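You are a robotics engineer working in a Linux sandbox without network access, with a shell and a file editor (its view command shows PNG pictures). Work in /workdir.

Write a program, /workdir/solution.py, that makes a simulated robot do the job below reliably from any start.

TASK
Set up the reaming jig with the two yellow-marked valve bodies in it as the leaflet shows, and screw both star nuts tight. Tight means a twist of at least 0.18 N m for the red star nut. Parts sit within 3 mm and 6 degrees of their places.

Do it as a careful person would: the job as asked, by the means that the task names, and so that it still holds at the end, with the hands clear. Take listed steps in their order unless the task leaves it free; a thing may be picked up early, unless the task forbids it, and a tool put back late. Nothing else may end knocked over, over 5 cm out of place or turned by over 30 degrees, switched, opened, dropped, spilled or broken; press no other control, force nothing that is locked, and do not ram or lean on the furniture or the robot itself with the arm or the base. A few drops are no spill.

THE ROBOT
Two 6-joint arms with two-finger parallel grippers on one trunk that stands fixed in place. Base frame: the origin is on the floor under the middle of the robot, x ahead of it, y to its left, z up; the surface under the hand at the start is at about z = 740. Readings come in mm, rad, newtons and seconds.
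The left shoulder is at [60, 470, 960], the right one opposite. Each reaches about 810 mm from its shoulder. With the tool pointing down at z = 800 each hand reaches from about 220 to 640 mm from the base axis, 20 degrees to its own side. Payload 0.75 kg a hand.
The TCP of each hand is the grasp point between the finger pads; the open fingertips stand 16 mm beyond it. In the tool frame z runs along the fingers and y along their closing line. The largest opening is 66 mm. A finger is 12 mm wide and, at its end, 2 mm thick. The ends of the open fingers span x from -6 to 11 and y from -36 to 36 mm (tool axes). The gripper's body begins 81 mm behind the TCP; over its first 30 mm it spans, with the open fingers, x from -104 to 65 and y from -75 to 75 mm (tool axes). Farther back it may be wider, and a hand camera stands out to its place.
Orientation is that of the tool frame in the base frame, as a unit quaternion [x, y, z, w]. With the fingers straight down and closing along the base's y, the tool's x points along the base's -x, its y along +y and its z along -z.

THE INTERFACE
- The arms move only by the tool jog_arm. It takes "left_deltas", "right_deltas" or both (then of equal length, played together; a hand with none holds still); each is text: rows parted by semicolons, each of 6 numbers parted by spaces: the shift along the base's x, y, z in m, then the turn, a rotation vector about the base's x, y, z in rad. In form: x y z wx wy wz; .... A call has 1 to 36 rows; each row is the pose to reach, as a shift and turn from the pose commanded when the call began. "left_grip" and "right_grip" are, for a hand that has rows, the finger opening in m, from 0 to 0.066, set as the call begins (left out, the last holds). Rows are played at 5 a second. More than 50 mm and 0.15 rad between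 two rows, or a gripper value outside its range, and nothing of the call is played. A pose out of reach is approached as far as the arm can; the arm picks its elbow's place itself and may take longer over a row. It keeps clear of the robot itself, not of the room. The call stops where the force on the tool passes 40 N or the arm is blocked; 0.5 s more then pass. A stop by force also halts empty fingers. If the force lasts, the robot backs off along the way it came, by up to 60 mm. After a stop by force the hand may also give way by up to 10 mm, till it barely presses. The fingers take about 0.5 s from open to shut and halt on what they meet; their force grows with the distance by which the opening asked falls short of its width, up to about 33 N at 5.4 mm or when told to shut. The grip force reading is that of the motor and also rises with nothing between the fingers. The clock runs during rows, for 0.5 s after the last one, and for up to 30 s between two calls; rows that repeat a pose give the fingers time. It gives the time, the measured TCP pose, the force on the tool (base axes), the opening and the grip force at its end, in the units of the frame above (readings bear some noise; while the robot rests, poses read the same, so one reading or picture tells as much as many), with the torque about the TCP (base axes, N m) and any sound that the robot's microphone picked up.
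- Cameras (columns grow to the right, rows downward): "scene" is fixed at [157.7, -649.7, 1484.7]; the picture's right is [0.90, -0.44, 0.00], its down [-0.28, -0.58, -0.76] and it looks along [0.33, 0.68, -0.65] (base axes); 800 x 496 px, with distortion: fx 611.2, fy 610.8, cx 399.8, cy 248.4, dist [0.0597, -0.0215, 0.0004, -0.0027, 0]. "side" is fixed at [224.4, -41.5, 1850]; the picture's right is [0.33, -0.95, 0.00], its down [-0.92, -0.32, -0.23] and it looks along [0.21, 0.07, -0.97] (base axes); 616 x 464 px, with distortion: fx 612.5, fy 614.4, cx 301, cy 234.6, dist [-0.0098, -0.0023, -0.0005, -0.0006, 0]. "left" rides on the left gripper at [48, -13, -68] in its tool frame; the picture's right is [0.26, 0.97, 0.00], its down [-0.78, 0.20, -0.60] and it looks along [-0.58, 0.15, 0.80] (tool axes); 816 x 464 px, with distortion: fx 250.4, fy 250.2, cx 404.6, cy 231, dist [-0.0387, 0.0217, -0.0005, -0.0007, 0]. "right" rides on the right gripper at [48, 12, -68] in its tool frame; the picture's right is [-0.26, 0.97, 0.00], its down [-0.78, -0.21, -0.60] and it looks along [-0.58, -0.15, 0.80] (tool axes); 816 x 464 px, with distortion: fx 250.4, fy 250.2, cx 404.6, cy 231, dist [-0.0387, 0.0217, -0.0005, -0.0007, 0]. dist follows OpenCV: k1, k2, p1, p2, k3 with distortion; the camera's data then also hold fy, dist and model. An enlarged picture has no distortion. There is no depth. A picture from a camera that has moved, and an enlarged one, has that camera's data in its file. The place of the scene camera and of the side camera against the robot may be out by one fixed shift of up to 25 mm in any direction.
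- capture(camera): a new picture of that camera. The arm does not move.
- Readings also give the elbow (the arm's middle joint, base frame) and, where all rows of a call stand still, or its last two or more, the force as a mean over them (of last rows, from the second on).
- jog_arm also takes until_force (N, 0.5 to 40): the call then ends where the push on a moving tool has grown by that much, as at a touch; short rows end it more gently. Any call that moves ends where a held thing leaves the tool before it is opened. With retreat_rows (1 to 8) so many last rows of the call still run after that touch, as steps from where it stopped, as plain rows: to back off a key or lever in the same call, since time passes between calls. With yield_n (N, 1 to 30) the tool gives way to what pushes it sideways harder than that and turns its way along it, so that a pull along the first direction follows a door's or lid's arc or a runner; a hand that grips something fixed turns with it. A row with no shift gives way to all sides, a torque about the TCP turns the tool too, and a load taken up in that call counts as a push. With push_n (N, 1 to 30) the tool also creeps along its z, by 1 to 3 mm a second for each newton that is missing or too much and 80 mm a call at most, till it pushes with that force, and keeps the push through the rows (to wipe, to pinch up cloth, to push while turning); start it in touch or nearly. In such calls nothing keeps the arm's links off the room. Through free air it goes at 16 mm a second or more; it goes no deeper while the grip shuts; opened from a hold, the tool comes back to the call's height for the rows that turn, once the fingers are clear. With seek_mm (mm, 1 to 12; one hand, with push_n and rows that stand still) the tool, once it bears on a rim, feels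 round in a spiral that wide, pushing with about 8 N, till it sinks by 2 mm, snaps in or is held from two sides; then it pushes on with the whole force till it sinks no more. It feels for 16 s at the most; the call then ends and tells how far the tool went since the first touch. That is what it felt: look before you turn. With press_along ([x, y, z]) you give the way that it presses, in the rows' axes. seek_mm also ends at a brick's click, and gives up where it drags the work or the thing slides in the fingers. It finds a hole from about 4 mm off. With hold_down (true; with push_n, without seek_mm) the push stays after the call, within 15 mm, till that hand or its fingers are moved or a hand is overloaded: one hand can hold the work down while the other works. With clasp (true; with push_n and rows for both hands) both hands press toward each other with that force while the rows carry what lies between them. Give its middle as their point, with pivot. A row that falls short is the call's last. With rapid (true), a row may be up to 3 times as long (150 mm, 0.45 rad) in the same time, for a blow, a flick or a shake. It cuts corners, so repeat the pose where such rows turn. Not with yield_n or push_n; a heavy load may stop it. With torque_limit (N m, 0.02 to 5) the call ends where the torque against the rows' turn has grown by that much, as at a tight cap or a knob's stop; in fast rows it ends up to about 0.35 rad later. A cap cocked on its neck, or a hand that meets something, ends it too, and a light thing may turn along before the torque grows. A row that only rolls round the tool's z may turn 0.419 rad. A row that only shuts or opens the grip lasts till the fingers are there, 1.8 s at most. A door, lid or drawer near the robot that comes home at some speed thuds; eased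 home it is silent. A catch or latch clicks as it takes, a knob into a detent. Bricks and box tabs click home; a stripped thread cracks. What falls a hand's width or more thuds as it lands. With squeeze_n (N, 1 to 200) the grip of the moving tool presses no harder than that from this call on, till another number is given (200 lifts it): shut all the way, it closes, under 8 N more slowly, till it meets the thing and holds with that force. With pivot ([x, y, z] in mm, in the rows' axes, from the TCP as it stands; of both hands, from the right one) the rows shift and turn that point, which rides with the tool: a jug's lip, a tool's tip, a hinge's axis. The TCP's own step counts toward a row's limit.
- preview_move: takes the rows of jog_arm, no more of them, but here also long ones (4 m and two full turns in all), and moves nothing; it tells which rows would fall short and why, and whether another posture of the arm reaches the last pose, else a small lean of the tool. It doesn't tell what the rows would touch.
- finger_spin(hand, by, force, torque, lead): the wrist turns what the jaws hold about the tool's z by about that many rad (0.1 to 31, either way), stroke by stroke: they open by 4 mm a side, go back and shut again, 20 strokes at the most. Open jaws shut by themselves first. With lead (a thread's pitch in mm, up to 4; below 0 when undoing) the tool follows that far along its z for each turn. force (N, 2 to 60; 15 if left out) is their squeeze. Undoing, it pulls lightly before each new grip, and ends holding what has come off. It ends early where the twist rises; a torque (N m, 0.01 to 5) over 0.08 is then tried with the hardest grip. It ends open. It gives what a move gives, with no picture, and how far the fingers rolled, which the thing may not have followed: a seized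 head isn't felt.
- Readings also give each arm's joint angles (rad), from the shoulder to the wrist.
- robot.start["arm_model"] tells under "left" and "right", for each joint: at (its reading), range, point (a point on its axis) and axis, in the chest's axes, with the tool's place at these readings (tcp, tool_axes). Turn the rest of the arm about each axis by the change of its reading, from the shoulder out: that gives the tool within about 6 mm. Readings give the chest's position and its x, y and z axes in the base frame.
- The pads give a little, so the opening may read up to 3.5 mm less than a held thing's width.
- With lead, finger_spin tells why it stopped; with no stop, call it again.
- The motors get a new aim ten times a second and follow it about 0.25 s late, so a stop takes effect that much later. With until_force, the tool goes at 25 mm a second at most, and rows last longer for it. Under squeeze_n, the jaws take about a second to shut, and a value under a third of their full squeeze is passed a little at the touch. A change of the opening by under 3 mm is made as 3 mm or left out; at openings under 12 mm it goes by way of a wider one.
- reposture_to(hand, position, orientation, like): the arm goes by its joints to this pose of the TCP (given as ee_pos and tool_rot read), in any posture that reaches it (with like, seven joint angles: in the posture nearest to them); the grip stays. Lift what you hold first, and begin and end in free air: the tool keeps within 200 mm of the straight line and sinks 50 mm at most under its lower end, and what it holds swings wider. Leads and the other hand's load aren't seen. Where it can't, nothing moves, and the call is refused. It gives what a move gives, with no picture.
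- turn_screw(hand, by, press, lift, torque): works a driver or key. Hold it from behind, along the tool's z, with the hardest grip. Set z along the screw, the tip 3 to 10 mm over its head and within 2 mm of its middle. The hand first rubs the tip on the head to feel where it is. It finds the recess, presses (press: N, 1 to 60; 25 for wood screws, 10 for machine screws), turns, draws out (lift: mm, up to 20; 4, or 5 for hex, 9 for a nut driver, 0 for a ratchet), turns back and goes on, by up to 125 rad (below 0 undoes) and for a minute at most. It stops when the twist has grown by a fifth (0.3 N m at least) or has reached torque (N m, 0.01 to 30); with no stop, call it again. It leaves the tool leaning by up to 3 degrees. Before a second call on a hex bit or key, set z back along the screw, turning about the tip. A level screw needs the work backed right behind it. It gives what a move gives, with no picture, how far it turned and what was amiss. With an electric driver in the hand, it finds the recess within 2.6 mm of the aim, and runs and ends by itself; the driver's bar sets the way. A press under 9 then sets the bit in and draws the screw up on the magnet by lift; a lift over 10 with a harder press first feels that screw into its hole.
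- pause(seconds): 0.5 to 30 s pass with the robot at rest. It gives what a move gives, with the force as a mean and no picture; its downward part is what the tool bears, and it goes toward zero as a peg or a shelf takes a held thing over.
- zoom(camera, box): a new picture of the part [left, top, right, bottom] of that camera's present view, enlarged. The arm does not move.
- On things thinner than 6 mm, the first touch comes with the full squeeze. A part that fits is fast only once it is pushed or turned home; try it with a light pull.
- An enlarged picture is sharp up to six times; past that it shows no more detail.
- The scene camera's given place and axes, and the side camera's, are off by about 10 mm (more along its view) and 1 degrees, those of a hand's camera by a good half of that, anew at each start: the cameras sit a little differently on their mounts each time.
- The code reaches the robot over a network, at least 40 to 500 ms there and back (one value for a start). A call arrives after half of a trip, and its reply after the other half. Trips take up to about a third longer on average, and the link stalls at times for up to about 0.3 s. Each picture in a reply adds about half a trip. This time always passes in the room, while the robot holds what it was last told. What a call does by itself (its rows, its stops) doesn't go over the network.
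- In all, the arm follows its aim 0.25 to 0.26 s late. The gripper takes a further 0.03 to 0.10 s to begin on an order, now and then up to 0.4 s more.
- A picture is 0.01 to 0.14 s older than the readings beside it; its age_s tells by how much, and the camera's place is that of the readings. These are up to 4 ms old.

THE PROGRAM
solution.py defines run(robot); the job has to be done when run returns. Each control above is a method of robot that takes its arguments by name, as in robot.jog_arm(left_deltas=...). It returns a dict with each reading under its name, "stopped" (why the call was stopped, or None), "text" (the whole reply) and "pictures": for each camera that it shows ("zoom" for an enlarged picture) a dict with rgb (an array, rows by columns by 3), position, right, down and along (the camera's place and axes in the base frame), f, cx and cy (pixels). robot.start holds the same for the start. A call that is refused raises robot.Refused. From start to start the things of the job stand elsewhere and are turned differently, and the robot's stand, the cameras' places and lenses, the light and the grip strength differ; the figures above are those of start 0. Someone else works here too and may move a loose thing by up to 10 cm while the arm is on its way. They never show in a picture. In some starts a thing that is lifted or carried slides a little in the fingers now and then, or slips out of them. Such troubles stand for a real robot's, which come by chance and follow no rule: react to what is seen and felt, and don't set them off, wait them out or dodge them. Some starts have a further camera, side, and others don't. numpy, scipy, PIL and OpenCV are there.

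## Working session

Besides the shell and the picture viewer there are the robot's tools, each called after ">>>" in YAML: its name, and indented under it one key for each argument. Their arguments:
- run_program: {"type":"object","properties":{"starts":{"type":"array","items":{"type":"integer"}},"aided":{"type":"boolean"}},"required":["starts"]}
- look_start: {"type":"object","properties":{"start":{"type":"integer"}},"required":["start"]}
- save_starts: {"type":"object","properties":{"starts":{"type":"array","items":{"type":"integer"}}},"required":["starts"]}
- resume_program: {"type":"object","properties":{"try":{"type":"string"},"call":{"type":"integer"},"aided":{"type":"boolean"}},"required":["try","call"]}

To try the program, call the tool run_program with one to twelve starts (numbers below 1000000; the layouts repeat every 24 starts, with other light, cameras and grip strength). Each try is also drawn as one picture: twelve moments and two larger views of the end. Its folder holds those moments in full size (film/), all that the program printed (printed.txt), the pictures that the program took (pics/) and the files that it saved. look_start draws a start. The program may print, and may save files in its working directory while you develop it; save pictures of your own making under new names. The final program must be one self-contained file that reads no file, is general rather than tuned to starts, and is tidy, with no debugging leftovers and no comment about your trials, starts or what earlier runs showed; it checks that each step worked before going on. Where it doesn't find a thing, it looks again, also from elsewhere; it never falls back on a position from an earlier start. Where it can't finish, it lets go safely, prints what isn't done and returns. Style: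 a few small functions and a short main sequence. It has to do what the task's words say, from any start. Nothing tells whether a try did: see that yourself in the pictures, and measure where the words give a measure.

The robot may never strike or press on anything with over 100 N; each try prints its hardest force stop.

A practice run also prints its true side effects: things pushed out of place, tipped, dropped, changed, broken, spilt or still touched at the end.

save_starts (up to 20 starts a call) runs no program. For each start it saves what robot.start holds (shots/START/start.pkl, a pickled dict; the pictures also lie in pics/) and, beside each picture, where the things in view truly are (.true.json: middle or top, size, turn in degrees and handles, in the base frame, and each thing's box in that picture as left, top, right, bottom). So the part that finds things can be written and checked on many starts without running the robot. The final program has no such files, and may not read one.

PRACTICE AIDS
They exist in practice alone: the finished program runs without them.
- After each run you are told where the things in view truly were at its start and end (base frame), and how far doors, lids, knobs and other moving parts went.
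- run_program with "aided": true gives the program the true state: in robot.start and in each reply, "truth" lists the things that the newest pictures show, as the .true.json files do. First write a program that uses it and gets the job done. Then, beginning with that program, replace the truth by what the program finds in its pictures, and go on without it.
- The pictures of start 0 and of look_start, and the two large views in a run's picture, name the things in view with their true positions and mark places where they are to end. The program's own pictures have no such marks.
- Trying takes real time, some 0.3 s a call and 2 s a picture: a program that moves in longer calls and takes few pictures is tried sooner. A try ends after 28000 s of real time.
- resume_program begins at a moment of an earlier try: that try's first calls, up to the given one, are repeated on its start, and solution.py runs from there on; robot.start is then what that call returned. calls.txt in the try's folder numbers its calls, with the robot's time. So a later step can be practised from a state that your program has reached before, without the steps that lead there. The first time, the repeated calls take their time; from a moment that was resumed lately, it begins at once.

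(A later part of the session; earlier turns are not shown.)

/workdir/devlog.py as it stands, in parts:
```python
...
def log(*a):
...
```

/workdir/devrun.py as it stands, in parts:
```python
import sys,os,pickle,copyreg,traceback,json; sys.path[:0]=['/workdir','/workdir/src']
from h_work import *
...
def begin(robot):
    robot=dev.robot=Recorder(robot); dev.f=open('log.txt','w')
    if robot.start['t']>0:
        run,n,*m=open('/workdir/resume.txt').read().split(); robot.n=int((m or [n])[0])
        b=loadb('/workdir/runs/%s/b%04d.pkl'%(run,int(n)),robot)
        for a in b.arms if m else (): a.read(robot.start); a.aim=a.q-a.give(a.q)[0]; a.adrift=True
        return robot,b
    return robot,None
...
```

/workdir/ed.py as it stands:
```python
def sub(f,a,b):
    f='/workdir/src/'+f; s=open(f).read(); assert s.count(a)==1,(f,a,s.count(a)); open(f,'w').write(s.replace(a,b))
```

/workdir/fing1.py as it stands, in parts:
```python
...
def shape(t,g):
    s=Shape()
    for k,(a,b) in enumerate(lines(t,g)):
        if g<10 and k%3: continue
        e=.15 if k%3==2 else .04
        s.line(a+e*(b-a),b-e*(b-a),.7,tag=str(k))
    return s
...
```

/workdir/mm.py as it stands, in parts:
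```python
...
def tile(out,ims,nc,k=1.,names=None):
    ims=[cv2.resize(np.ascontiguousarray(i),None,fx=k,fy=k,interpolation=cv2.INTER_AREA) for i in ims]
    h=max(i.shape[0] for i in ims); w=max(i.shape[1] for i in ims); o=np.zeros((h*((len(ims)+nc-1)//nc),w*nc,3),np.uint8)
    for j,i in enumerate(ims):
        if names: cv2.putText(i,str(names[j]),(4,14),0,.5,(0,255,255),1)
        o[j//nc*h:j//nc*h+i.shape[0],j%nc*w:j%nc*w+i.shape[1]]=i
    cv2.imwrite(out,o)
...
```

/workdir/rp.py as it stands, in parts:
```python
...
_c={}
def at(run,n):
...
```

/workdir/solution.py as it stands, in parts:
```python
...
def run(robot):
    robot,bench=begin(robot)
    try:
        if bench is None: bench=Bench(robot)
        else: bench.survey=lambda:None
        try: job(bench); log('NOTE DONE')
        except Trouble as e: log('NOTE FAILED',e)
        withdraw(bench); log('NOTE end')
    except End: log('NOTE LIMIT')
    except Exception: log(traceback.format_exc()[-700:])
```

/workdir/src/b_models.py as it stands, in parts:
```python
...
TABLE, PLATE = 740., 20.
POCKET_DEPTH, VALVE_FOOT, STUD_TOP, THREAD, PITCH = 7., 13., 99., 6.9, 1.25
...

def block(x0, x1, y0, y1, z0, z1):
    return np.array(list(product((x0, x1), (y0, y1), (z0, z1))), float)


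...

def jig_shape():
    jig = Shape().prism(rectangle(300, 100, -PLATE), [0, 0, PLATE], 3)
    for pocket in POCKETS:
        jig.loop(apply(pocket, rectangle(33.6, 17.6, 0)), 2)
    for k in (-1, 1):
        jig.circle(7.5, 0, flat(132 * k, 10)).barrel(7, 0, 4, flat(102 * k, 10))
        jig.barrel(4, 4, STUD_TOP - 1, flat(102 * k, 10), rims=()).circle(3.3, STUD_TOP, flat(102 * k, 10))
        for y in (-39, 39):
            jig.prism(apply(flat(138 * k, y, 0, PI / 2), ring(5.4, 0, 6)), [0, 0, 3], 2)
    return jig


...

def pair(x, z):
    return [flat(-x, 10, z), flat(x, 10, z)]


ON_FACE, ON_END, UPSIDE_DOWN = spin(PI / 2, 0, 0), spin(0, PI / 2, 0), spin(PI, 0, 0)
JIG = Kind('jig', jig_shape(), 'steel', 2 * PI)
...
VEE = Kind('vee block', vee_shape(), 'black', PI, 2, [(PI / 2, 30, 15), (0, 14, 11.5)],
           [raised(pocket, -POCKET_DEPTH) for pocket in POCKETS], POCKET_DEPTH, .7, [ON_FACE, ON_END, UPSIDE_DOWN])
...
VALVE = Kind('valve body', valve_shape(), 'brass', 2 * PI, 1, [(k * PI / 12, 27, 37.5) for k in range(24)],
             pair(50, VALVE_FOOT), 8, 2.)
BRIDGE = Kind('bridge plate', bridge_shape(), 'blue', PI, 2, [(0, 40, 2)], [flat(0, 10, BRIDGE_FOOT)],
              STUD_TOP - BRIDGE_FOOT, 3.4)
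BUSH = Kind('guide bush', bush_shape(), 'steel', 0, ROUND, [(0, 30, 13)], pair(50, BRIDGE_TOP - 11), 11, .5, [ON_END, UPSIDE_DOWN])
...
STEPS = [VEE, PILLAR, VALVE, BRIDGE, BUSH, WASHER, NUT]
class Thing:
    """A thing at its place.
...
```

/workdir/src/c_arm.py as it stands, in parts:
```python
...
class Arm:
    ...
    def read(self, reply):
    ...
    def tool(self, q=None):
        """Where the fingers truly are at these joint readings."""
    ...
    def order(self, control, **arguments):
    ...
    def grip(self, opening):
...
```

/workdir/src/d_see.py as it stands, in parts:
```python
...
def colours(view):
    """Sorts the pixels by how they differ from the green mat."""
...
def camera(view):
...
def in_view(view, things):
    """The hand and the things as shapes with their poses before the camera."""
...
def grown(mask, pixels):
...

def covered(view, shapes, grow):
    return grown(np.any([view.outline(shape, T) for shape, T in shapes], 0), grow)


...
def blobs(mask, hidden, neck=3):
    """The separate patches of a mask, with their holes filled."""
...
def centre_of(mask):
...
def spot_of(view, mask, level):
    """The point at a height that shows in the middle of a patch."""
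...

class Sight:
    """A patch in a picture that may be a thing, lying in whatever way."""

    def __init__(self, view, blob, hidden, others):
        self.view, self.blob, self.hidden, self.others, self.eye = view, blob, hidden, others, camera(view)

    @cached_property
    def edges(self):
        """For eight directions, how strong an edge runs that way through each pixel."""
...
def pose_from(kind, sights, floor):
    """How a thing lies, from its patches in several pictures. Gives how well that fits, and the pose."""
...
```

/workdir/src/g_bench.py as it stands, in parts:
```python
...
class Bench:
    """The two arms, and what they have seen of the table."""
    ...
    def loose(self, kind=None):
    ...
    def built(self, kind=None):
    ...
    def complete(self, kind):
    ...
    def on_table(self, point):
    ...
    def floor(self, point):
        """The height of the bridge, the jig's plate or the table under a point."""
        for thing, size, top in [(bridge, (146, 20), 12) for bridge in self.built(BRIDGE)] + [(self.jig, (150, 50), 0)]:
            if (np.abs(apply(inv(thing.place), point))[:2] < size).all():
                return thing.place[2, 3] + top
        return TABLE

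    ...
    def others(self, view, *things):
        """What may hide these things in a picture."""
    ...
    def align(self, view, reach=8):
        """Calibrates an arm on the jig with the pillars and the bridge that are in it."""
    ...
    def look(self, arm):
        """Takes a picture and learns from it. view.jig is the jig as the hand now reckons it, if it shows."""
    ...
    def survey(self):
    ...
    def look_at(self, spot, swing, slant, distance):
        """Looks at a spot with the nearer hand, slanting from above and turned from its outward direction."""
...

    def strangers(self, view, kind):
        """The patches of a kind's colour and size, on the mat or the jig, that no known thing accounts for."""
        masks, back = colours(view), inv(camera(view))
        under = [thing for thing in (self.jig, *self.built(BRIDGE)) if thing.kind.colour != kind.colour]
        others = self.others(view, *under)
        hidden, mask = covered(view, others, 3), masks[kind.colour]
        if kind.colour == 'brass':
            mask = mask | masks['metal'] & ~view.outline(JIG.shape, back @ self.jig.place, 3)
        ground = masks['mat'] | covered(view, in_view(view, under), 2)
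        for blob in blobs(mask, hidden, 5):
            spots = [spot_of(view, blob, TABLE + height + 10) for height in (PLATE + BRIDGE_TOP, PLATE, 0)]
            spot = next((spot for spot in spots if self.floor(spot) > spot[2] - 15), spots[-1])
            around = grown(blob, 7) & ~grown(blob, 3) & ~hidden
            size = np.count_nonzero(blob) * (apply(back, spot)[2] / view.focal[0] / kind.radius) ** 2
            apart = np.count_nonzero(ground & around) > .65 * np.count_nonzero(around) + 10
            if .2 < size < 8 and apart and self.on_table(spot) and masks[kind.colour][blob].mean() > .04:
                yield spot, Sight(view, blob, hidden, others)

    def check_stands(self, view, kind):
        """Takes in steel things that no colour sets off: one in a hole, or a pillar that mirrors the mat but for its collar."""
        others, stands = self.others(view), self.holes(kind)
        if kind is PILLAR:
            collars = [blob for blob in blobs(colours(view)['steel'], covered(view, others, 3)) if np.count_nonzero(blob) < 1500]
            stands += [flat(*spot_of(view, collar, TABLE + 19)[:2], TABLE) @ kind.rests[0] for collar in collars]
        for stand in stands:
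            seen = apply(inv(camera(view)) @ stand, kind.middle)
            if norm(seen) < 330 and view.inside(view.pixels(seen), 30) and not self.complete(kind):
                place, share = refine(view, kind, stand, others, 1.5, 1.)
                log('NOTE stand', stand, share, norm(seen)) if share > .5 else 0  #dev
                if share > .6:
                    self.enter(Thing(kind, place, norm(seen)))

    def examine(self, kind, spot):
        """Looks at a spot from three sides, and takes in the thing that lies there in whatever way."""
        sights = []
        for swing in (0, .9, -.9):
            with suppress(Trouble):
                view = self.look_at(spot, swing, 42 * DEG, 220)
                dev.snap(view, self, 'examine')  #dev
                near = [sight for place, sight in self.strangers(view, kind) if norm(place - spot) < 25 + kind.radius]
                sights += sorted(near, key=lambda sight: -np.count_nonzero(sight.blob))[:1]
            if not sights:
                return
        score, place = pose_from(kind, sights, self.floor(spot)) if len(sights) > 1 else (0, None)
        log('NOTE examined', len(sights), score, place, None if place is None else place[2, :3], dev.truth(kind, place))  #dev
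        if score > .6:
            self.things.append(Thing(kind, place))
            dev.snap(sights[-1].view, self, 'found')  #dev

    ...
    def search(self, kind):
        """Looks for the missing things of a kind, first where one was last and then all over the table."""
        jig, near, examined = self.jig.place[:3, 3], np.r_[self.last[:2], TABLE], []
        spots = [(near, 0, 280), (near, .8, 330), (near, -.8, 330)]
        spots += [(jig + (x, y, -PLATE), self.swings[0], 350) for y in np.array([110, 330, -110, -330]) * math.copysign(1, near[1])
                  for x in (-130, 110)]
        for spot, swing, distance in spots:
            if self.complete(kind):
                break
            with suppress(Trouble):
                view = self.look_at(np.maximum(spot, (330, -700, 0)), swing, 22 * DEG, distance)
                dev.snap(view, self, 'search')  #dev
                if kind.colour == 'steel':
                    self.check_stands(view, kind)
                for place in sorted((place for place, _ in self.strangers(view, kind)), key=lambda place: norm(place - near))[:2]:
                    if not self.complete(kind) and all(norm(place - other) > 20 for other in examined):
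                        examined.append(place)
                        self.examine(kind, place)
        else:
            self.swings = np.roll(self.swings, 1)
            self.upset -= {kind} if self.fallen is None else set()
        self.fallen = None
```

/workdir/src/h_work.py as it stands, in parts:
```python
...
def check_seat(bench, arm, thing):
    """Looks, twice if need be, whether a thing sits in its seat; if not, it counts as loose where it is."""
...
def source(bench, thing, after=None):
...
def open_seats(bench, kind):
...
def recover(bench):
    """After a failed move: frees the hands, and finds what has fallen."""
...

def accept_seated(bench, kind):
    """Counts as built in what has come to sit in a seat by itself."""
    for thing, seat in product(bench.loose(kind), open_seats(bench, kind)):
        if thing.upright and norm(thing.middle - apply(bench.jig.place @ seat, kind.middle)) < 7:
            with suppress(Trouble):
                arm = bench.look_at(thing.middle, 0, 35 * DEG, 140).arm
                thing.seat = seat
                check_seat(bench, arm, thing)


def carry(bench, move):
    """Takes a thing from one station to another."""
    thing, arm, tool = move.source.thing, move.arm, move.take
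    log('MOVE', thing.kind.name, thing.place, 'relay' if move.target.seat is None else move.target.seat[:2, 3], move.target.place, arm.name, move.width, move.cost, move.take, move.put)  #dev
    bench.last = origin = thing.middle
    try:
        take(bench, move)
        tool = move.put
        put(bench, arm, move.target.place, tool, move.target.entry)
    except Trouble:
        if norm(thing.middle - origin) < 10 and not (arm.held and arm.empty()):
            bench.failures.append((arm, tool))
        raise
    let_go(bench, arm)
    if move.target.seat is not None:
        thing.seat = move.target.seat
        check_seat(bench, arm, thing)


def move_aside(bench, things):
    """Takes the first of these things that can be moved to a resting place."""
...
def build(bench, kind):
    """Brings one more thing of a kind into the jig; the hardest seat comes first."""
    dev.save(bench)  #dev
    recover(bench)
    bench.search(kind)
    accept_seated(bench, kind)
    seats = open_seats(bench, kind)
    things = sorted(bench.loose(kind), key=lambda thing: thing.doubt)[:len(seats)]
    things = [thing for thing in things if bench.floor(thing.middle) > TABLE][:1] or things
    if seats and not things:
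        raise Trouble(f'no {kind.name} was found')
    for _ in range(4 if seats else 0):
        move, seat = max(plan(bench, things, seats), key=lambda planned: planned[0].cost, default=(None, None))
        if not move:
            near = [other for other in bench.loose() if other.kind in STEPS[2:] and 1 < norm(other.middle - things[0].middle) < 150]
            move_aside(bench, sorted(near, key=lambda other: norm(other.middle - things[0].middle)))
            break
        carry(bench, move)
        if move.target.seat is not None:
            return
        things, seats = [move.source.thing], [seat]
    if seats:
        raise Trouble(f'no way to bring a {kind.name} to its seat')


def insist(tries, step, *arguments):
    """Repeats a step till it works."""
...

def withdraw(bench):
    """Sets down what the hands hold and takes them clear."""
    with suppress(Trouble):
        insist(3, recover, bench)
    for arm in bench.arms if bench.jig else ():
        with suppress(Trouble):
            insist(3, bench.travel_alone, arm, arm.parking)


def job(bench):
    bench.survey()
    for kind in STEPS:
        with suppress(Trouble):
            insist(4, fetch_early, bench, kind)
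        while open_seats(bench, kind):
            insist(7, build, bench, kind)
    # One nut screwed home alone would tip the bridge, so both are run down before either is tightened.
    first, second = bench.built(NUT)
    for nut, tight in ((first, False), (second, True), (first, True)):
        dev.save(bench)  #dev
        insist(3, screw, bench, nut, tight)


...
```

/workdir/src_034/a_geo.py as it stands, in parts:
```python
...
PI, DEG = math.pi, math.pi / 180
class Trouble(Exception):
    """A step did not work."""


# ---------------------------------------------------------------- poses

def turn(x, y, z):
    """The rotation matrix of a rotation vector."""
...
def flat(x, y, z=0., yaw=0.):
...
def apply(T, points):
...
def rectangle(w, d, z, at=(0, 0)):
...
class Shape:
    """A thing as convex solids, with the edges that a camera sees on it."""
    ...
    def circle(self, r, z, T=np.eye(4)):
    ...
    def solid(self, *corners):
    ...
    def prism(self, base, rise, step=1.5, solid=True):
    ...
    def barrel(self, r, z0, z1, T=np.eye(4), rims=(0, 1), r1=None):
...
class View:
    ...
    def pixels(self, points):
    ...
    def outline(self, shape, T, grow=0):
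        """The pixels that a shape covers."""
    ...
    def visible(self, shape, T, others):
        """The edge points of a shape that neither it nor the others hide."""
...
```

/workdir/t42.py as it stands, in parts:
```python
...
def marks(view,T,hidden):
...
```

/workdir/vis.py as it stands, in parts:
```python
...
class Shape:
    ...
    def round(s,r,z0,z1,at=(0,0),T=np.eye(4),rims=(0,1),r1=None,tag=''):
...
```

View /workdir/view/a.png

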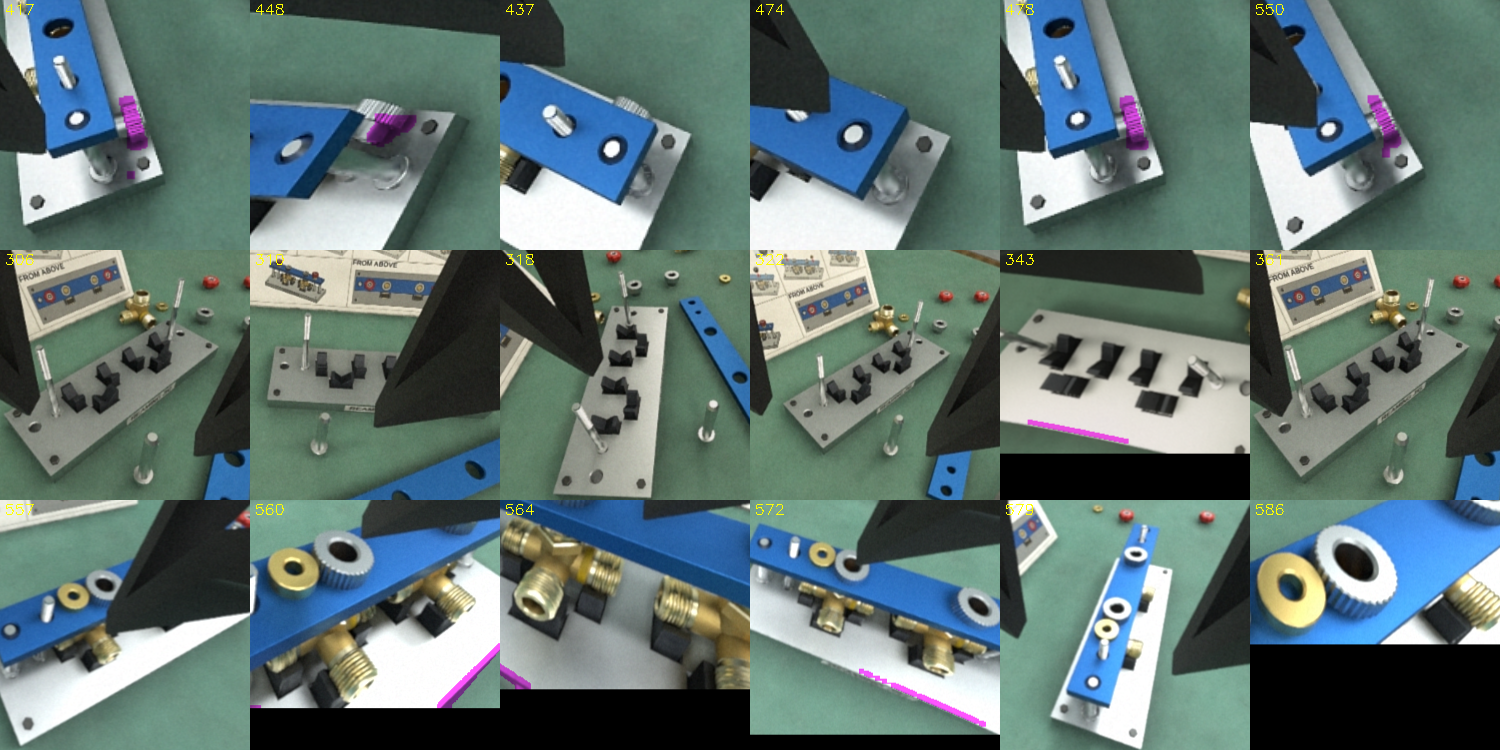

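```bash
cd /workdir; python - <<'E'
from ed import sub
sub('d_see.py','''class Sight:''','''def marks(view, T):
    """The pixels of the jig's plate that show sharp edges other than its own."""
    own = np.zeros(view.rgb.shape[:2], bool)
    own[tuple(view.pixels(apply(T, view.visible(JIG.shape, T, ())[0])).round().astype(int).T[::-1])] = True
    sharp = np.abs(view.tones - cv2.GaussianBlur(view.tones, (0, 0), 2)).mean(2) > 6
    return sharp & view.outline(Shape().solid(block(-145, 145, -45, 45, -1, 0)), T) & ~grown(own, 5)


class Sight:''')
s=open('src/g_bench.py').read()
a=s.index("    def strangers(self"); b=s.index("    def check_stands(")
s=s[:a]+'''    def strangers(self, view, kind):
        """The patches of a kind's colour and size, on the mat or the jig, that no known thing accounts for."""
        masks, back, under = colours(view), inv(camera(view)), [self.jig, *self.built(BRIDGE)]
        hidden, mask = covered(view, self.others(view, *under), 3), masks[kind.colour]
        jig, bridge = view.outline(JIG.shape, back @ self.jig.place, 2), covered(view, in_view(view, under[1:]), 2)
        if kind.colour == 'brass':
            mask = mask | masks['metal'] & ~jig
        if kind.colour == 'steel':
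            on_plate = marks(view, back @ self.jig.place) & ~grown(hidden | bridge, 3)
            mask = ~grown(~grown(on_plate | mask & (~jig | bridge & ~grown(~bridge, 4)), 4), 4)
        for blob in blobs(mask, hidden, 5):
            spots = [spot_of(view, blob, TABLE + height + 10) for height in (PLATE + BRIDGE_TOP, PLATE, 0)]
            spot = next((spot for spot in spots if self.floor(spot, spot[2]) > spot[2] - 15), spots[-1])
            around = grown(blob, 7) & ~grown(blob, 3) & ~hidden
            size = np.count_nonzero(blob) * (apply(back, spot)[2] / view.focal[0] / kind.radius) ** 2
            apart = np.count_nonzero((masks['mat'] | jig | bridge) & around) > .65 * np.count_nonzero(around) + 10
            if .2 < size < 8 and apart and self.on_table(spot) and masks[kind.colour][blob].mean() > .04:
                yield spot, Sight(view, blob, hidden | bridge & (spot is not spots[0]), self.others(view))

'''+s[b:]
open('src/g_bench.py','w').write(s)
sub('g_bench.py','''        for thing, size, top in [(bridge, (146, 20), 12) for bridge in self.built(BRIDGE)] + [(self.jig, (150, 50), 0)]:
            if (np.abs(apply(inv(thing.place), point))[:2] < size).all():
''','''        for thing, size, top in [(bridge, (146, 20), 12) for bridge in self.built(BRIDGE)] + [(self.jig, (150, 50), 0)]:
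            if (np.abs(apply(inv(thing.place), point))[:2] < size).all() and point[2] > thing.place[2, 3]:
''')
sub('g_bench.py',"self.floor(spot, spot[2]) > spot[2] - 15","self.floor(spot) > spot[2] - 15")
E
cat > t43.py <<'E'
# strangers in recorded pictures: run bcall kind calls...
from rp import *
dev.quiet=True
run,bn,kn,*ns=sys.argv[1:]; b=at(run,int(bn)); r=dev.robot
for a in b.arms: a.held=None
ns=list(map(int,ns)) or [int(f.split('/')[-1][1:5]) for f in sorted(glob.glob('runs/%s/s*_search.jpg'%run)) if int(f.split('/')[-1][1:5])>int(bn)][:22]
for n in ns:
    name,k,rep=r.log[n]; arm=[x for x in b.arms if x.name==k['camera']][0]
    arm.read(r.log[n-1][2]); r.n=n-1; view=arm.look(); b.align(view)
    print(n,*['(%d,%d,%d)a%d'%(*p,np.count_nonzero(s.blob)) for p,s in b.strangers(view,globals()[kn])],end='; ')
print()
E
python t43.py 036_start120 408 BUSH; python t43.py 033_start111 297 PILLAR;  python t43.py 033_start109 553 WASHER; python t43.py 033_start109 553 BUSH
```

```text
413; 417 (462,171,846)a56 (508,-59,770)a64; 421 (669,198,750)a1471 (480,-43,846)a220; 433 (476,-46,846)a81; 437 (715,-200,750)a284; 444 (476,-50,846)a68; 448 (509,-52,770)a388; 453 (479,-39,846)a67 (541,-205,750)a80 (471,161,846)a77; 457; 461; 465 (513,84,770)a964; 474; 478 (508,-58,770)a82; 481 (669,198,750)a1355 (482,-43,846)a263; 492 (473,-45,846)a66; 496 (481,-43,846)a182 (465,55,770)a84 (461,155,770)a137 (459,167,770)a156; 500 (227,-140,750)a445; 504; 510 (486,-41,846)a66 (514,-214,750)a71 (476,158,846)a152; 514; 518 (473,164,846)a57; 522; 
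306; 310 (238,246,750)a5736; 318; 322; 325 (396,34,750)a648; 329; 333; 339; 343; 347 (405,59,750)a269; 351 (691,82,750)a3279 (566,-53,770)a563; 361; 365 (239,248,750)a4644; 373; 377 (718,-186,750)a286; 389; 393; 397; 403; 407; 411; 415; 
557 (522,87,846)a445; 572 (518,84,846)a495; 579; 583 (518,87,846)a166; 590 (523,91,846)a120; 594; 598; 604; 608; 612; 616; 622 (521,87,846)a448; 637 (519,84,846)a504; 644; 648; 651; 655; 659; 665; 669 (519,82,846)a1328; 679; 683; 
557 (519,105,846)a449; 572 (516,108,846)a216 (513,87,846)a262 (521,-95,846)a734; 579 (535,-101,846)a59; 583 (519,-85,846)a123 (582,-260,750)a96 (511,108,846)a116; 590 (519,103,846)a101; 594; 598 (703,-108,750)a371 (555,12,770)a504 (556,-35,770)a100; 604 (573,271,750)a59 (515,-97,846)a76; 608; 612; 616; 622 (519,105,846)a456; 637 (517,108,846)a236 (514,88,846)a261 (521,-96,846)a743; 644; 648 (524,-85,846)a124; 651; 655 (516,121,846)a150; 659; 665 (524,-131,846)a70 (512,-95,846)a64; 669 (519,-95,846)a215 (529,89,846)a174 (504,4,770)a153 (515,96,846)a188; 679 (831,-191,750)a281; 683; 
```

```bash
cd /workdir; python - <<'E'
from ed import sub
sub('b_models.py','''def jig_shape():
    jig = Shape().prism(rectangle(300, 100, -PLATE), [0, 0, PLATE], 3)
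''','''def studs_shape():
    studs = Shape()
    for T in pair(102, 0):
        studs.barrel(7, 0, 4, T).barrel(4, 4, STUD_TOP - 1, T, rims=()).circle(3.3, STUD_TOP, T)
    return studs


def jig_shape():
    jig = studs_shape().prism(rectangle(300, 100, -PLATE), [0, 0, PLATE], 3)
''')
sub('b_models.py','''        jig.circle(7.5, 0, flat(132 * k, 10)).barrel(7, 0, 4, flat(102 * k, 10))
        jig.barrel(4, 4, STUD_TOP - 1, flat(102 * k, 10), rims=()).circle(3.3, STUD_TOP, flat(102 * k, 10))
''','''        jig.circle(7.5, 0, flat(132 * k, 10))
''')
sub('b_models.py','''def pair(x, z):
    return [flat(-x, 10, z), flat(x, 10, z)]


''','')
sub('b_models.py','''def block(x0''','''def pair(x, z):
    return [flat(-x, 10, z), flat(x, 10, z)]


def block(x0''')
sub('g_bench.py','''        hidden, mask = covered(view, self.others(view, *under), 3), masks[kind.colour]
''','''        hidden, mask = covered(view, [*self.others(view, *under), (studs_shape(), back @ self.jig.place)], 3), masks[kind.colour]
''')
E
cat >> t43.py <<'E'
from mm import tile
ims=[];N=[]
for n in ns:
    name,k,rep=r.log[n]; arm=[x for x in b.arms if x.name==k['camera']][0]
    arm.read(r.log[n-1][2]); r.n=n-1; view=arm.look(); b.align(view)
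    for p,s in b.strangers(view,globals()[kn]):
        o=view.rgb[:,:,::-1].copy(); cv2.drawContours(o,cv2.findContours(s.blob.view(np.uint8),0,1)[0],-1,(255,0,255),1); c=centre_of(s.blob); K=1.7
        ims.append(cv2.warpAffine(o,np.array([[-K,0,90+K*c[0]],[0,-K,90+K*c[1]]]),(180,180))); N.append('%d z%d'%(n,p[2]))
if ims: tile('view/%s.png'%os.environ.get('O','a'),ims[:24],8,1.,N)
E
O=b python t43.py 036_start120 408 BUSH; O=c python t43.py 033_start109 553 BUSH; python -c "
import cv2,numpy as np
cv2.imwrite('view/a.png',np.vstack([cv2.imread('view/%s.png'%k) for k in 'bc']))"
```

```text
413; 417 (508,-59,770)a64; 421 (669,198,750)a1471; 433; 437 (715,-200,750)a284; 444; 448 (509,-52,770)a388; 453 (541,-205,750)a80; 457; 461; 465 (513,84,770)a964; 474; 478 (508,-58,770)a82; 481 (669,198,750)a1355; 492; 496 (465,55,770)a84 (461,155,770)a137 (459,167,770)a156; 500 (227,-140,750)a445; 504; 510 (514,-214,750)a71; 514; 518; 522; 
557; 572 (513,87,846)a262; 579 (535,-101,846)a58; 583 (582,-260,750)a96; 590; 594; 598 (703,-108,750)a371 (555,12,770)a504 (556,-35,770)a100; 604 (573,271,750)a59; 608; 612; 616; 622; 637 (514,88,846)a261; 644; 648; 651; 655; 659; 665 (524,-131,846)a70; 669 (529,89,846)a174 (504,4,770)a153; 679 (831,-191,750)a281; 683; 
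```

View /workdir/view/a.png

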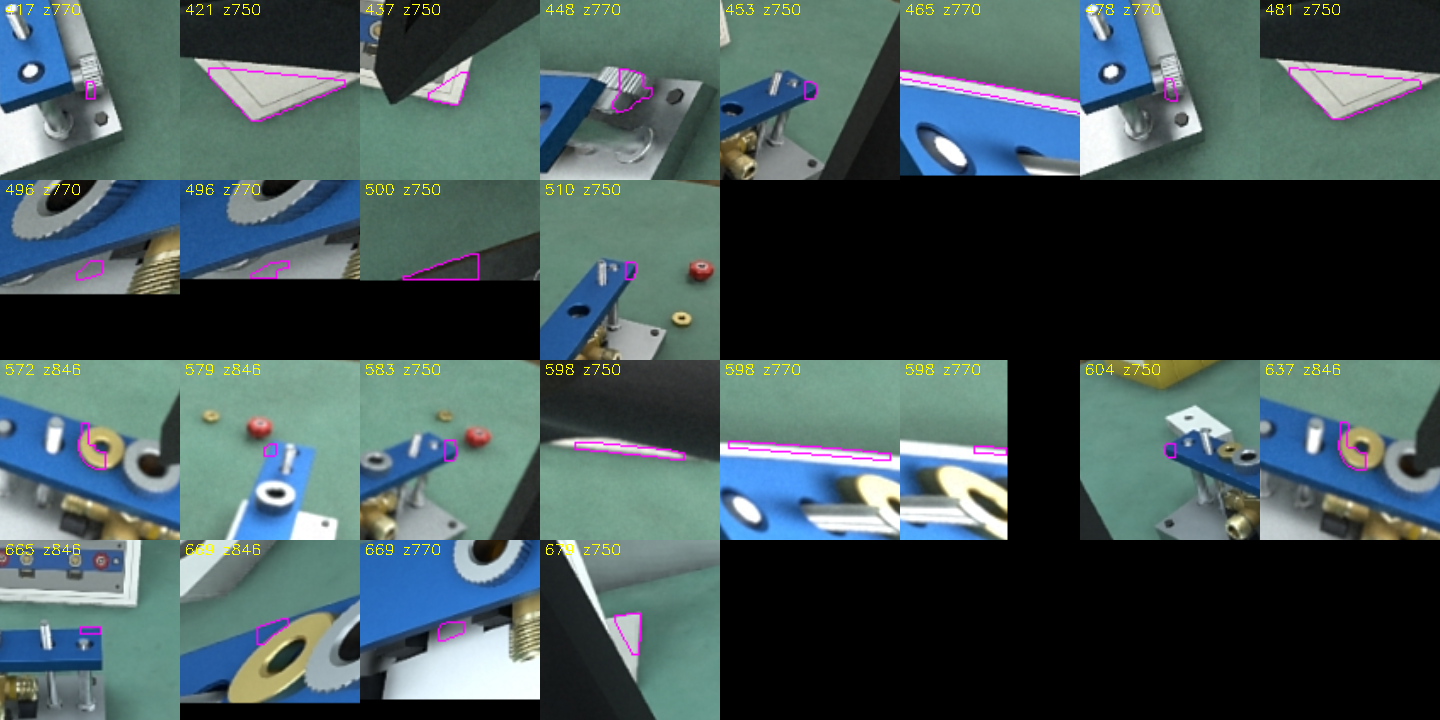

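```bash
cd /workdir; python - <<'E'
from ed import sub
sub('g_bench.py','''            on_plate = marks(view, back @ self.jig.place) & ~grown(hidden | bridge, 3)
            mask = ~grown(~grown(on_plate | mask & (~jig | bridge & ~grown(~bridge, 4)), 4), 4)
''','''            mask = grown(shrunk(mask & (shrunk(bridge, 4) | ~bridge & ~jig), 1), 1)
            mask = shrunk(grown(mask | marks(view, back @ self.jig.place) & ~grown(hidden | bridge, 2), 5), 5)
''')
sub('g_bench.py','''            size = np.count_nonzero(blob) * (apply(back, spot)[2] / view.focal[0] / kind.radius) ** 2
            apart = np.count_nonzero((masks['mat'] | jig | bridge) & around) > .65 * np.count_nonzero(around) + 10
            if .2 < size < 8 and apart and''','''            scale = apply(back, spot)[2] / view.focal[0]
            sized = .2 < np.count_nonzero(blob) * (scale / kind.radius) ** 2 < 8 and shrunk(blob, int(3.5 / max(scale, .1))).any()
            apart = np.count_nonzero((masks['mat'] | jig | bridge) & around) > .65 * np.count_nonzero(around) + 10
            if sized and apart and''')
sub('d_see.py','''def covered(''','''def shrunk(mask, pixels):
    return ~grown(~mask, pixels)


def covered(''')
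sub('d_see.py',"block(-145, 145, -45, 45, -1, 0)), T) & ~grown(own, 5)","block(-147, 147, -47, 49, -1, 0)), T) & ~grown(own, 3)")
E
O=b python t43.py 036_start120 408 BUSH; O=c python t43.py 033_start109 553 BUSH; O=d python t43.py 033_start111 297 PILLAR; python -c "
import cv2,numpy as np
I=[cv2.imread('view/%s.png'%k) for k in 'bcd']; W=max(i.shape[1] for i in I)
cv2.imwrite('view/a.png',np.vstack([np.pad(i,((0,0),(0,W-i.shape[1]),(0,0))) for i in I]))"
```

```text
413; 417 (509,-49,770)a235; 421 (669,198,750)a1471; 433; 437 (715,-200,750)a284; 444; 448 (509,-51,770)a482; 453; 457; 461; 465 (513,85,770)a930; 474; 478 (509,-49,770)a252; 481 (669,198,750)a1355; 492; 496 (465,55,770)a84 (459,167,770)a171; 500; 504; 510; 514 (502,121,770)a108; 518; 522; 
557; 572; 579; 583; 590; 594; 598 (703,-108,750)a371 (536,86,846)a1117; 604; 608; 612; 616; 622; 637; 644; 648; 651; 655; 659; 665; 669 (504,4,770)a153; 679 (830,-191,750)a276; 683; 
306; 310 (238,247,750)a5644; 318; 322; 325 (396,33,750)a609; 329; 333; 339; 343; 347 (405,57,750)a240; 351 (691,82,750)a3279; 361; 365 (238,248,750)a4618; 373; 377 (721,-190,750)a268; 389; 393; 397; 403; 407; 411; 415; 
```

```bash
cd /workdir; python - <<'E'
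from ed import sub
sub('g_bench.py','''    def examine(self, kind, spot):
        """Looks at a spot from three sides, and takes in the thing that lies there in whatever way."""
        sights = []
        for swing in (0, .9, -.9):
''','''    def examine(self, kind, spot, glimpse, side):
        """Looks at a patch from three sides, first from where it showed, and takes in the thing that lies there in whatever way."""
        sights = []
        for swing in sorted((0, .9, -.9), key=lambda swing: abs(swing - side)):
''')
sub('g_bench.py',"""        score, place = pose_from(kind, sights, self.floor(spot)) if len(sights) > 1 else (0, None)
""","""        score, place = pose_from(kind, sights if sights[1:] else [*sights, glimpse], self.floor(spot))
""")
sub('g_bench.py','''        spots += [(jig + (x, y, -PLATE), self.swings[0], 350) for y in np.array([110, 330, -110, -330]) * math.copysign(1, near[1])
                  for x in (-130, 110)]
''','''        side = math.copysign(1, near[1])
        spots += [(jig + (20, 120 * end, 0), -.8 * end, 260) for end in (side, -side) if self.fallen]
        spots += [(jig + (x, y * side, -PLATE), self.swings[0], 350) for y in (110, 330, -110, -330) for x in (-130, 110)]
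''')
sub('g_bench.py','''                for place in sorted((place for place, _ in self.strangers(view, kind)), key=lambda place: norm(place - near))[:2]:
                    if not self.complete(kind) and all(norm(place - other) > 20 for other in examined):
                        examined.append(place)
                        self.examine(kind, place)
''','''                for place, sight in sorted(self.strangers(view, kind), key=lambda stranger: norm(stranger[0] - near))[:2]:
                    if not self.complete(kind) and all(norm(place - other) > 20 for other in examined):
                        examined.append(place)
                        self.examine(kind, place, sight, swing)
''')
sub('a_geo.py','''    """A step did not work."""
''','''    """A step did not work."""


class Barred(Trouble):
    """A thing cannot be seen or reached."""
''')
s=open('src/h_work.py').read()
a=s.index("def accept_seated("); b=s.index("def carry(")
s=s[:a]+'''def review(bench, thing, seat):
    """Looks from the side whether a thing sits in a seat, and counts it as built in or as loose accordingly."""
    with suppress(Trouble):
        arm = bench.look_at(thing.middle, 0, 35 * DEG, 140).arm
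        thing.seat = seat
        check_seat(bench, arm, thing)


'''+s[b:]
open('src/h_work.py','w').write(s)
sub('h_work.py','''    accept_seated(bench, kind)
''','''    for thing, seat in product(bench.loose(kind), open_seats(bench, kind)):
        if thing.upright and norm(thing.middle - apply(bench.jig.place @ seat, kind.middle)) < 7:
            review(bench, thing, seat)
''')
sub('h_work.py',"raise Trouble(f'no {kind.name} was found')","raise Barred(f'no {kind.name} was found')")
sub('h_work.py','''            move_aside(bench, sorted(near, key=lambda other: norm(other.middle - things[0].middle)))
            break
''','''            if not move_aside(bench, sorted(near, key=lambda other: norm(other.middle - things[0].middle))):
                raise Barred(f'no hand can take the {kind.name}')
            break
''')
sub('h_work.py',"raise Trouble(f'no way to bring a {kind.name} to its seat')","raise Trouble(f'a {kind.name} is not at its seat yet')")
sub('h_work.py','''def withdraw(bench):''','''def take_out(bench, thing):
    """Moves a thing from the jig to a resting place."""
    recover(bench)
    thing.seat = None
    if thing in bench.things and bench.floor(thing.middle) > TABLE:
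        move_aside(bench, [thing])


def step_back(bench, kind, barred):
    """Undoes what may be in the way of a step: a support that is out of its seat, or the bridge over a fallen thing."""
    log('NOTE step back', kind.name, barred)  #dev
    if kind in (VALVE, BRIDGE):
        for thing in bench.loose(kind):
            insist(3, take_out, bench, thing)
        for thing in bench.built(VEE if kind is VALVE else VALVE):
            if all(norm(thing.middle - other.middle) > 55 for other in bench.built(kind)):
                review(bench, thing, thing.seat)
    elif barred and bench.built(BRIDGE) and not bench.built(NUT):
        for thing in bench.built(WASHER) + bench.built(BUSH) + bench.built(BRIDGE):
            insist(3, take_out, bench, thing)
        bench.last, bench.fallen = bench.jig.middle, kind
        recover(bench)


def assemble(bench):
    """Fills the seats in the leaflet's order."""
    for kind in STEPS:
        try:
            if open_seats(bench, kind):
                with suppress(Trouble):
                    insist(4, fetch_early, bench, kind)
            while open_seats(bench, kind):
                insist(4, build, bench, kind)
        except Trouble as trouble:
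            step_back(bench, kind, isinstance(trouble, Barred))
            raise


def withdraw(bench):''')
sub('h_work.py','''    for kind in STEPS:
        with suppress(Trouble):
            insist(4, fetch_early, bench, kind)
        while open_seats(bench, kind):
            insist(7, build, bench, kind)
''','''    insist(5, assemble, bench)
''')
E
python - <<'E'
from rp import *
b=at('036_start123',570)
for v in b.built(VEE): print([round(norm(v.middle-o.middle)) for o in b.things if o.kind is VALVE])
E
```

```text
Traceback (most recent call last):
  File "<stdin>", line 2, in <module>
  File "/workdir/rp.py", line 9, in at
    b=loadb('runs/%s/b%04d.pkl'%(run,n),r); b.survey=lambda:None
  File "/workdir/devrun.py", line 25, in loadb
    b=pickle.load(open(path,'rb'))
                  ~~~~^^^^^^^^^^^
FileNotFoundError: [Errno 2] No such file or directory: 'runs/036_start123/b0570.pkl'
```

```bash
cd /workdir; python - <<'E'
from ed import sub
s=open('src/h_work.py').read()
a=s.index("def assemble("); b=s.index("def withdraw(")
s=s[:a]+'''def fill(bench, kind):
    """Fills the seats of a kind."""
    if open_seats(bench, kind):
        with suppress(Trouble):
            insist(4, fetch_early, bench, kind)
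    while open_seats(bench, kind):
        insist(4, build, bench, kind)


def assemble(bench):
    """Goes through the leaflet's steps, and through them again where one keeps failing."""
    for left in reversed(range(5)):
        try:
            for kind in STEPS:
                fill(bench, kind)
            return
        except Trouble as trouble:
            if not left:
                raise
            with suppress(Trouble):
                step_back(bench, kind, isinstance(trouble, Barred) and left % 2 == 0)


'''+s[b:]
open('src/h_work.py','w').write(s)
sub('h_work.py',"    insist(5, assemble, bench)\n","    assemble(bench)\n")
E
cat > dev_stress.py <<'E'
import sys; sys.path[:0]=['/workdir','/workdir/src']
from devrun import *
import h_work,re
def run(robot):
    robot,bench=begin(robot); robot.limit=robot.n+1150
    rng=np.random.default_rng(int(re.search(r'start(\d+)',os.getcwd())[1])); state=dict(drop=False,last=False)
    put0,follow0=h_work.put,Arm.follow
    def put(bench,arm,*a):
        state['drop']=state['last']=not state['last'] and rng.random()<{VEE:.1,BRIDGE:.12,VALVE:.15}.get(arm.held.kind,.27)*(robot.start['t']==0)
        try: return put0(bench,arm,*a)
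        finally: state['drop']=False
    def follow(arm,path,step=40.,opening=None,hold=1,touching=False,**o):
        if not(state['drop'] and arm.held and touching and len(path)>3): return follow0(arm,path,step,opening,hold,touching,**o)
        state['drop']=False; k=max(1,int(len(path)*rng.uniform(.15,.95))); was=arm.opening
        follow0(arm,path[:k],step,None,0,True); log('NOTE DROP',(arm.tool()@arm.grasp)[:3,3])
        follow0(arm,path[k:k+2],step,min(66,arm.gap+10),2,True); arm.grip(was); raise Trouble('dropped')
    h_work.put,Arm.follow=put,follow
    search0=Bench.search
    def search(b,kind):
        f=b.fallen; search0(b,kind)
        if f and not b.complete(kind): log('NOTE missing',*[np.array(t['centre']) for t in robot.truth or [] if kind.name.split()[-1] in t['name']][:2])
    Bench.search=search
    try:
        if bench is None: bench=Bench(robot); bench.survey()
        try: assemble(bench); log('NOTE DONE')
        except Trouble as e: log('NOTE FAILED',e)
        withdraw(bench); log('NOTE end')
    except End: log('NOTE LIMIT')
    except Exception: log(traceback.format_exc()[-700:])
E
cp dev_stress.py solution.py; python - <<'E'
from rp import *
import h_work
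# offline: dismantle plan for the bush behind the bridge
b=at('036_start120',408); b.arms[1].held=None
P=flat(496,-59,760,0)@BUSH.rests[1]; t=Thing(BUSH,P); b.things.append(t); log(t.middle,P[:3,2])
def do(bench,m):
    th=m.source.thing; log('MOVE',th.kind.name,th.place,m.target.place,m.arm.name,m.cost,m.take,m.put); th.place=m.target.place; th.seat=m.target.seat
h_work.carry=do; b.search=lambda k:setattr(b,'fallen',None)
try: assemble(b); print('done')
except Trouble as e: print('FAIL',e)
E
```

```text
 408     0 [496.0 -59.0 774.7] [1.0 0.0 0.0]
 408     0 MOVE washer <417.8 -141.0 738.2 y-0.0 t0.0> <340.0 0.0 740.0 y0.0 t0.0> right 2.72 <419.2 -140.3 757.2 y-150.0 t8.0> <340.8 1.3 759.0 y-120.0 t8.0>
 408     0 TROUBLE a guide bush is not at its seat yet
 408     0 TROUBLE no hand can take the guide bush
 408     0 TROUBLE no hand can take the guide bush
 408     0 TROUBLE no hand can take the guide bush
 408     0 NOTE step back guide bush True
 408     0 MOVE guide bush <477.1 108.0 825.0 y-118.7 t0.0> <270.0 160.0 740.0 y0.0 t0.0> left 2.55 <479.5 105.7 854.0 y136.3 t0.0> <271.7 157.1 769.0 y120.0 t0.0>
 408     0 MOVE bridge plate <478.1 58.0 824.0 y91.2 t0.0> <310.0 320.0 740.0 y135.0 t0.0> left 3.64 <478.0 64.9 841.8 y-88.8 t16.0> <314.8 315.2 757.8 y135.0 t16.0>
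 408     0 MOVE guide bush <484.8 -59.0 774.7 y0.0 t90.0> <290.0 -61.2 754.7 y90.0 t90.0> right 17.44 <509.1 -63.7 788.1 y-178.7 t22.8> <290.0 -37.1 766.9 y-90.0 t10.0>
 408     0 MOVE bridge plate <310.0 320.0 740.0 y135.0 t0.0> <478.1 58.0 824.0 y-88.8 t0.0> left 0.57 <314.8 315.2 757.8 y135.0 t16.0> <478.0 64.9 841.8 y-88.8 t16.0>
 408     0 MOVE guide bush <270.0 160.0 740.0 y0.0 t0.0> <479.2 8.1 825.0 y-88.8 t0.0> left 0.84 <270.2 160.2 770.7 y52.5 t16.0> <479.0 8.3 855.7 y128.7 t16.0>
 408     0 MOVE guide bush <290.0 -61.2 754.7 y90.0 t90.0> <477.1 108.0 825.0 y-88.8 t0.0> left 5.65 <291.7 -40.5 767.9 y93.2 t24.1> <464.2 111.2 845.7 y-13.8 t67.0>
 408     0 MOVE washer <340.0 0.0 740.0 y0.0 t0.0> <480.3 -43.9 836.0 y-88.8 t0.0> right 0.22 <340.8 1.3 759.0 y-120.0 t8.0> <481.4 -42.8 855.0 y-133.8 t8.0>
 408     0 MOVE washer <338.0 -113.8 737.3 y-0.0 t0.0> <476.0 160.0 836.0 y-88.8 t0.0> left 1.68 <337.2 -111.9 757.3 y112.5 t23.0> <474.8 161.5 856.0 y128.7 t23.0>
 408     0 MOVE star nut <286.0 -164.3 738.1 y0.0 t0.1> <476.0 160.0 850.9 y-88.8 t0.0> left 2.48 <286.0 -154.9 761.2 y-90.0 t30.0> <471.4 151.7 874.1 y61.2 t30.0>
 408     0 MOVE star nut <424.8 -250.8 738.0 y0.0 t0.1> <480.3 -43.9 850.9 y-88.8 t0.0> right 0.24 <426.4 -251.0 763.5 y172.5 t7.9> <481.4 -42.8 876.4 y-133.8 t8.0>
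done
```

```bash
cd /workdir; ls; cat dev_stress.py; wc src/*.py; cat build.py
```

```text
__pycache__
aims.py
b8.pkl
build.py
cal_030_start1.pkl
cal_030_start2.pkl
cal_all.pkl
calls.py
col1.py
crop.py
dev.py
dev_solution.py
dev_stress.py
devlog.py
devrun.py
dims.py
dims2.py
ed.py
ex1.py
final.py
fing0.py
fing1.py
fits_029_start1.pkl
fits_029_start4.pkl
fr.pkl
fric.py
fric2.py
fric3.py
fric4.py
fric5.py
hull.py
hull12.pkl
hull5.pkl
kin.py
layouts.pkl
layouts.py
lg.py
m.py
meas1.py
meas2.py
meas3.py
meas4.py
meas5.py
mem.txt
mm.py
mont.py
mont2.py
mounts.pkl
o1.txt
o2.txt
pics
prev.npy
rec.py
resume.txt
rp.py
runs
seats
shots
solution.py
src
src_015
src_022
src_030
src_034
start0
sv
t1.py
t10.py
t11.py
t12.py
t13.py
t14.py
t15.py
t16.py
t17.py
t18.py
t19.py
t2.py
t20.py
t21.py
t22.py
t23.py
t24.py
t25.py
t26.py
t27.py
t28.py
t29.py
t3.py
t30.py
t31.py
t32.py
t33.py
t34.py
t35.py
t36.py
t37.py
t38.py
t39.py
t4.py
t40.py
t41.py
t42.py
t43.py
t5.py
t6.py
t7.py
t8.py
t9.py
t_arm.py
t_bench.py
t_plan.py
t_see.py
tl.py
tq.py
view
vis.py
import sys; sys.path[:0]=['/workdir','/workdir/src']
from devrun import *
import h_work,re
def run(robot):
    robot,bench=begin(robot); robot.limit=robot.n+1150
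    rng=np.random.default_rng(int(re.search(r'start(\d+)',os.getcwd())[1])); state=dict(drop=False,last=False)
    put0,follow0=h_work.put,Arm.follow
    def put(bench,arm,*a):
        state['drop']=state['last']=not state['last'] and rng.random()<{VEE:.1,BRIDGE:.12,VALVE:.15}.get(arm.held.kind,.27)*(robot.start['t']==0)
        try: return put0(bench,arm,*a)
        finally: state['drop']=False
    def follow(arm,path,step=40.,opening=None,hold=1,touching=False,**o):
        if not(state['drop'] and arm.held and touching and len(path)>3): return follow0(arm,path,step,opening,hold,touching,**o)
        state['drop']=False; k=max(1,int(len(path)*rng.uniform(.15,.95))); was=arm.opening
        follow0(arm,path[:k],step,None,0,True); log('NOTE DROP',(arm.tool()@arm.grasp)[:3,3])
        follow0(arm,path[k:k+2],step,min(66,arm.gap+10),2,True); arm.grip(was); raise Trouble('dropped')
    h_work.put,Arm.follow=put,follow
    search0=Bench.search
    def search(b,kind):
        f=b.fallen; search0(b,kind)
        if f and not b.complete(kind): log('NOTE missing',*[np.array(t['centre']) for t in robot.truth or [] if kind.name.split()[-1] in t['name']][:2])
    Bench.search=search
    try:
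        if bench is None: bench=Bench(robot); bench.survey()
        try: assemble(bench); log('NOTE DONE')
        except Trouble as e: log('NOTE FAILED',e)
        withdraw(bench); log('NOTE end')
    except End: log('NOTE LIMIT')
    except Exception: log(traceback.format_exc()[-700:])
  286  1585 11968 src/a_geo.py
  181  1115  7969 src/b_models.py
  224  1574 11966 src/c_arm.py
  269  2009 14784 src/d_see.py
  131   953  7055 src/f_plan.py
  308  2073 17629 src/g_bench.py
  512  3161 24304 src/h_work.py
 1911 12470 95675 total
import re
out=[]
for f in 'a_geo b_models c_arm d_see f_plan g_bench h_work'.split():
    for l in open('/workdir/src/%s.py'%f):
        if l.rstrip().endswith('#dev'): continue
        out.append(l)
s=''.join(out)
s=re.sub(r'\n{4,}','\n\n\n',s)
open('/workdir/final.py','w').write(s); print(len(s.splitlines()),'lines'); compile(s,'final','exec')
```

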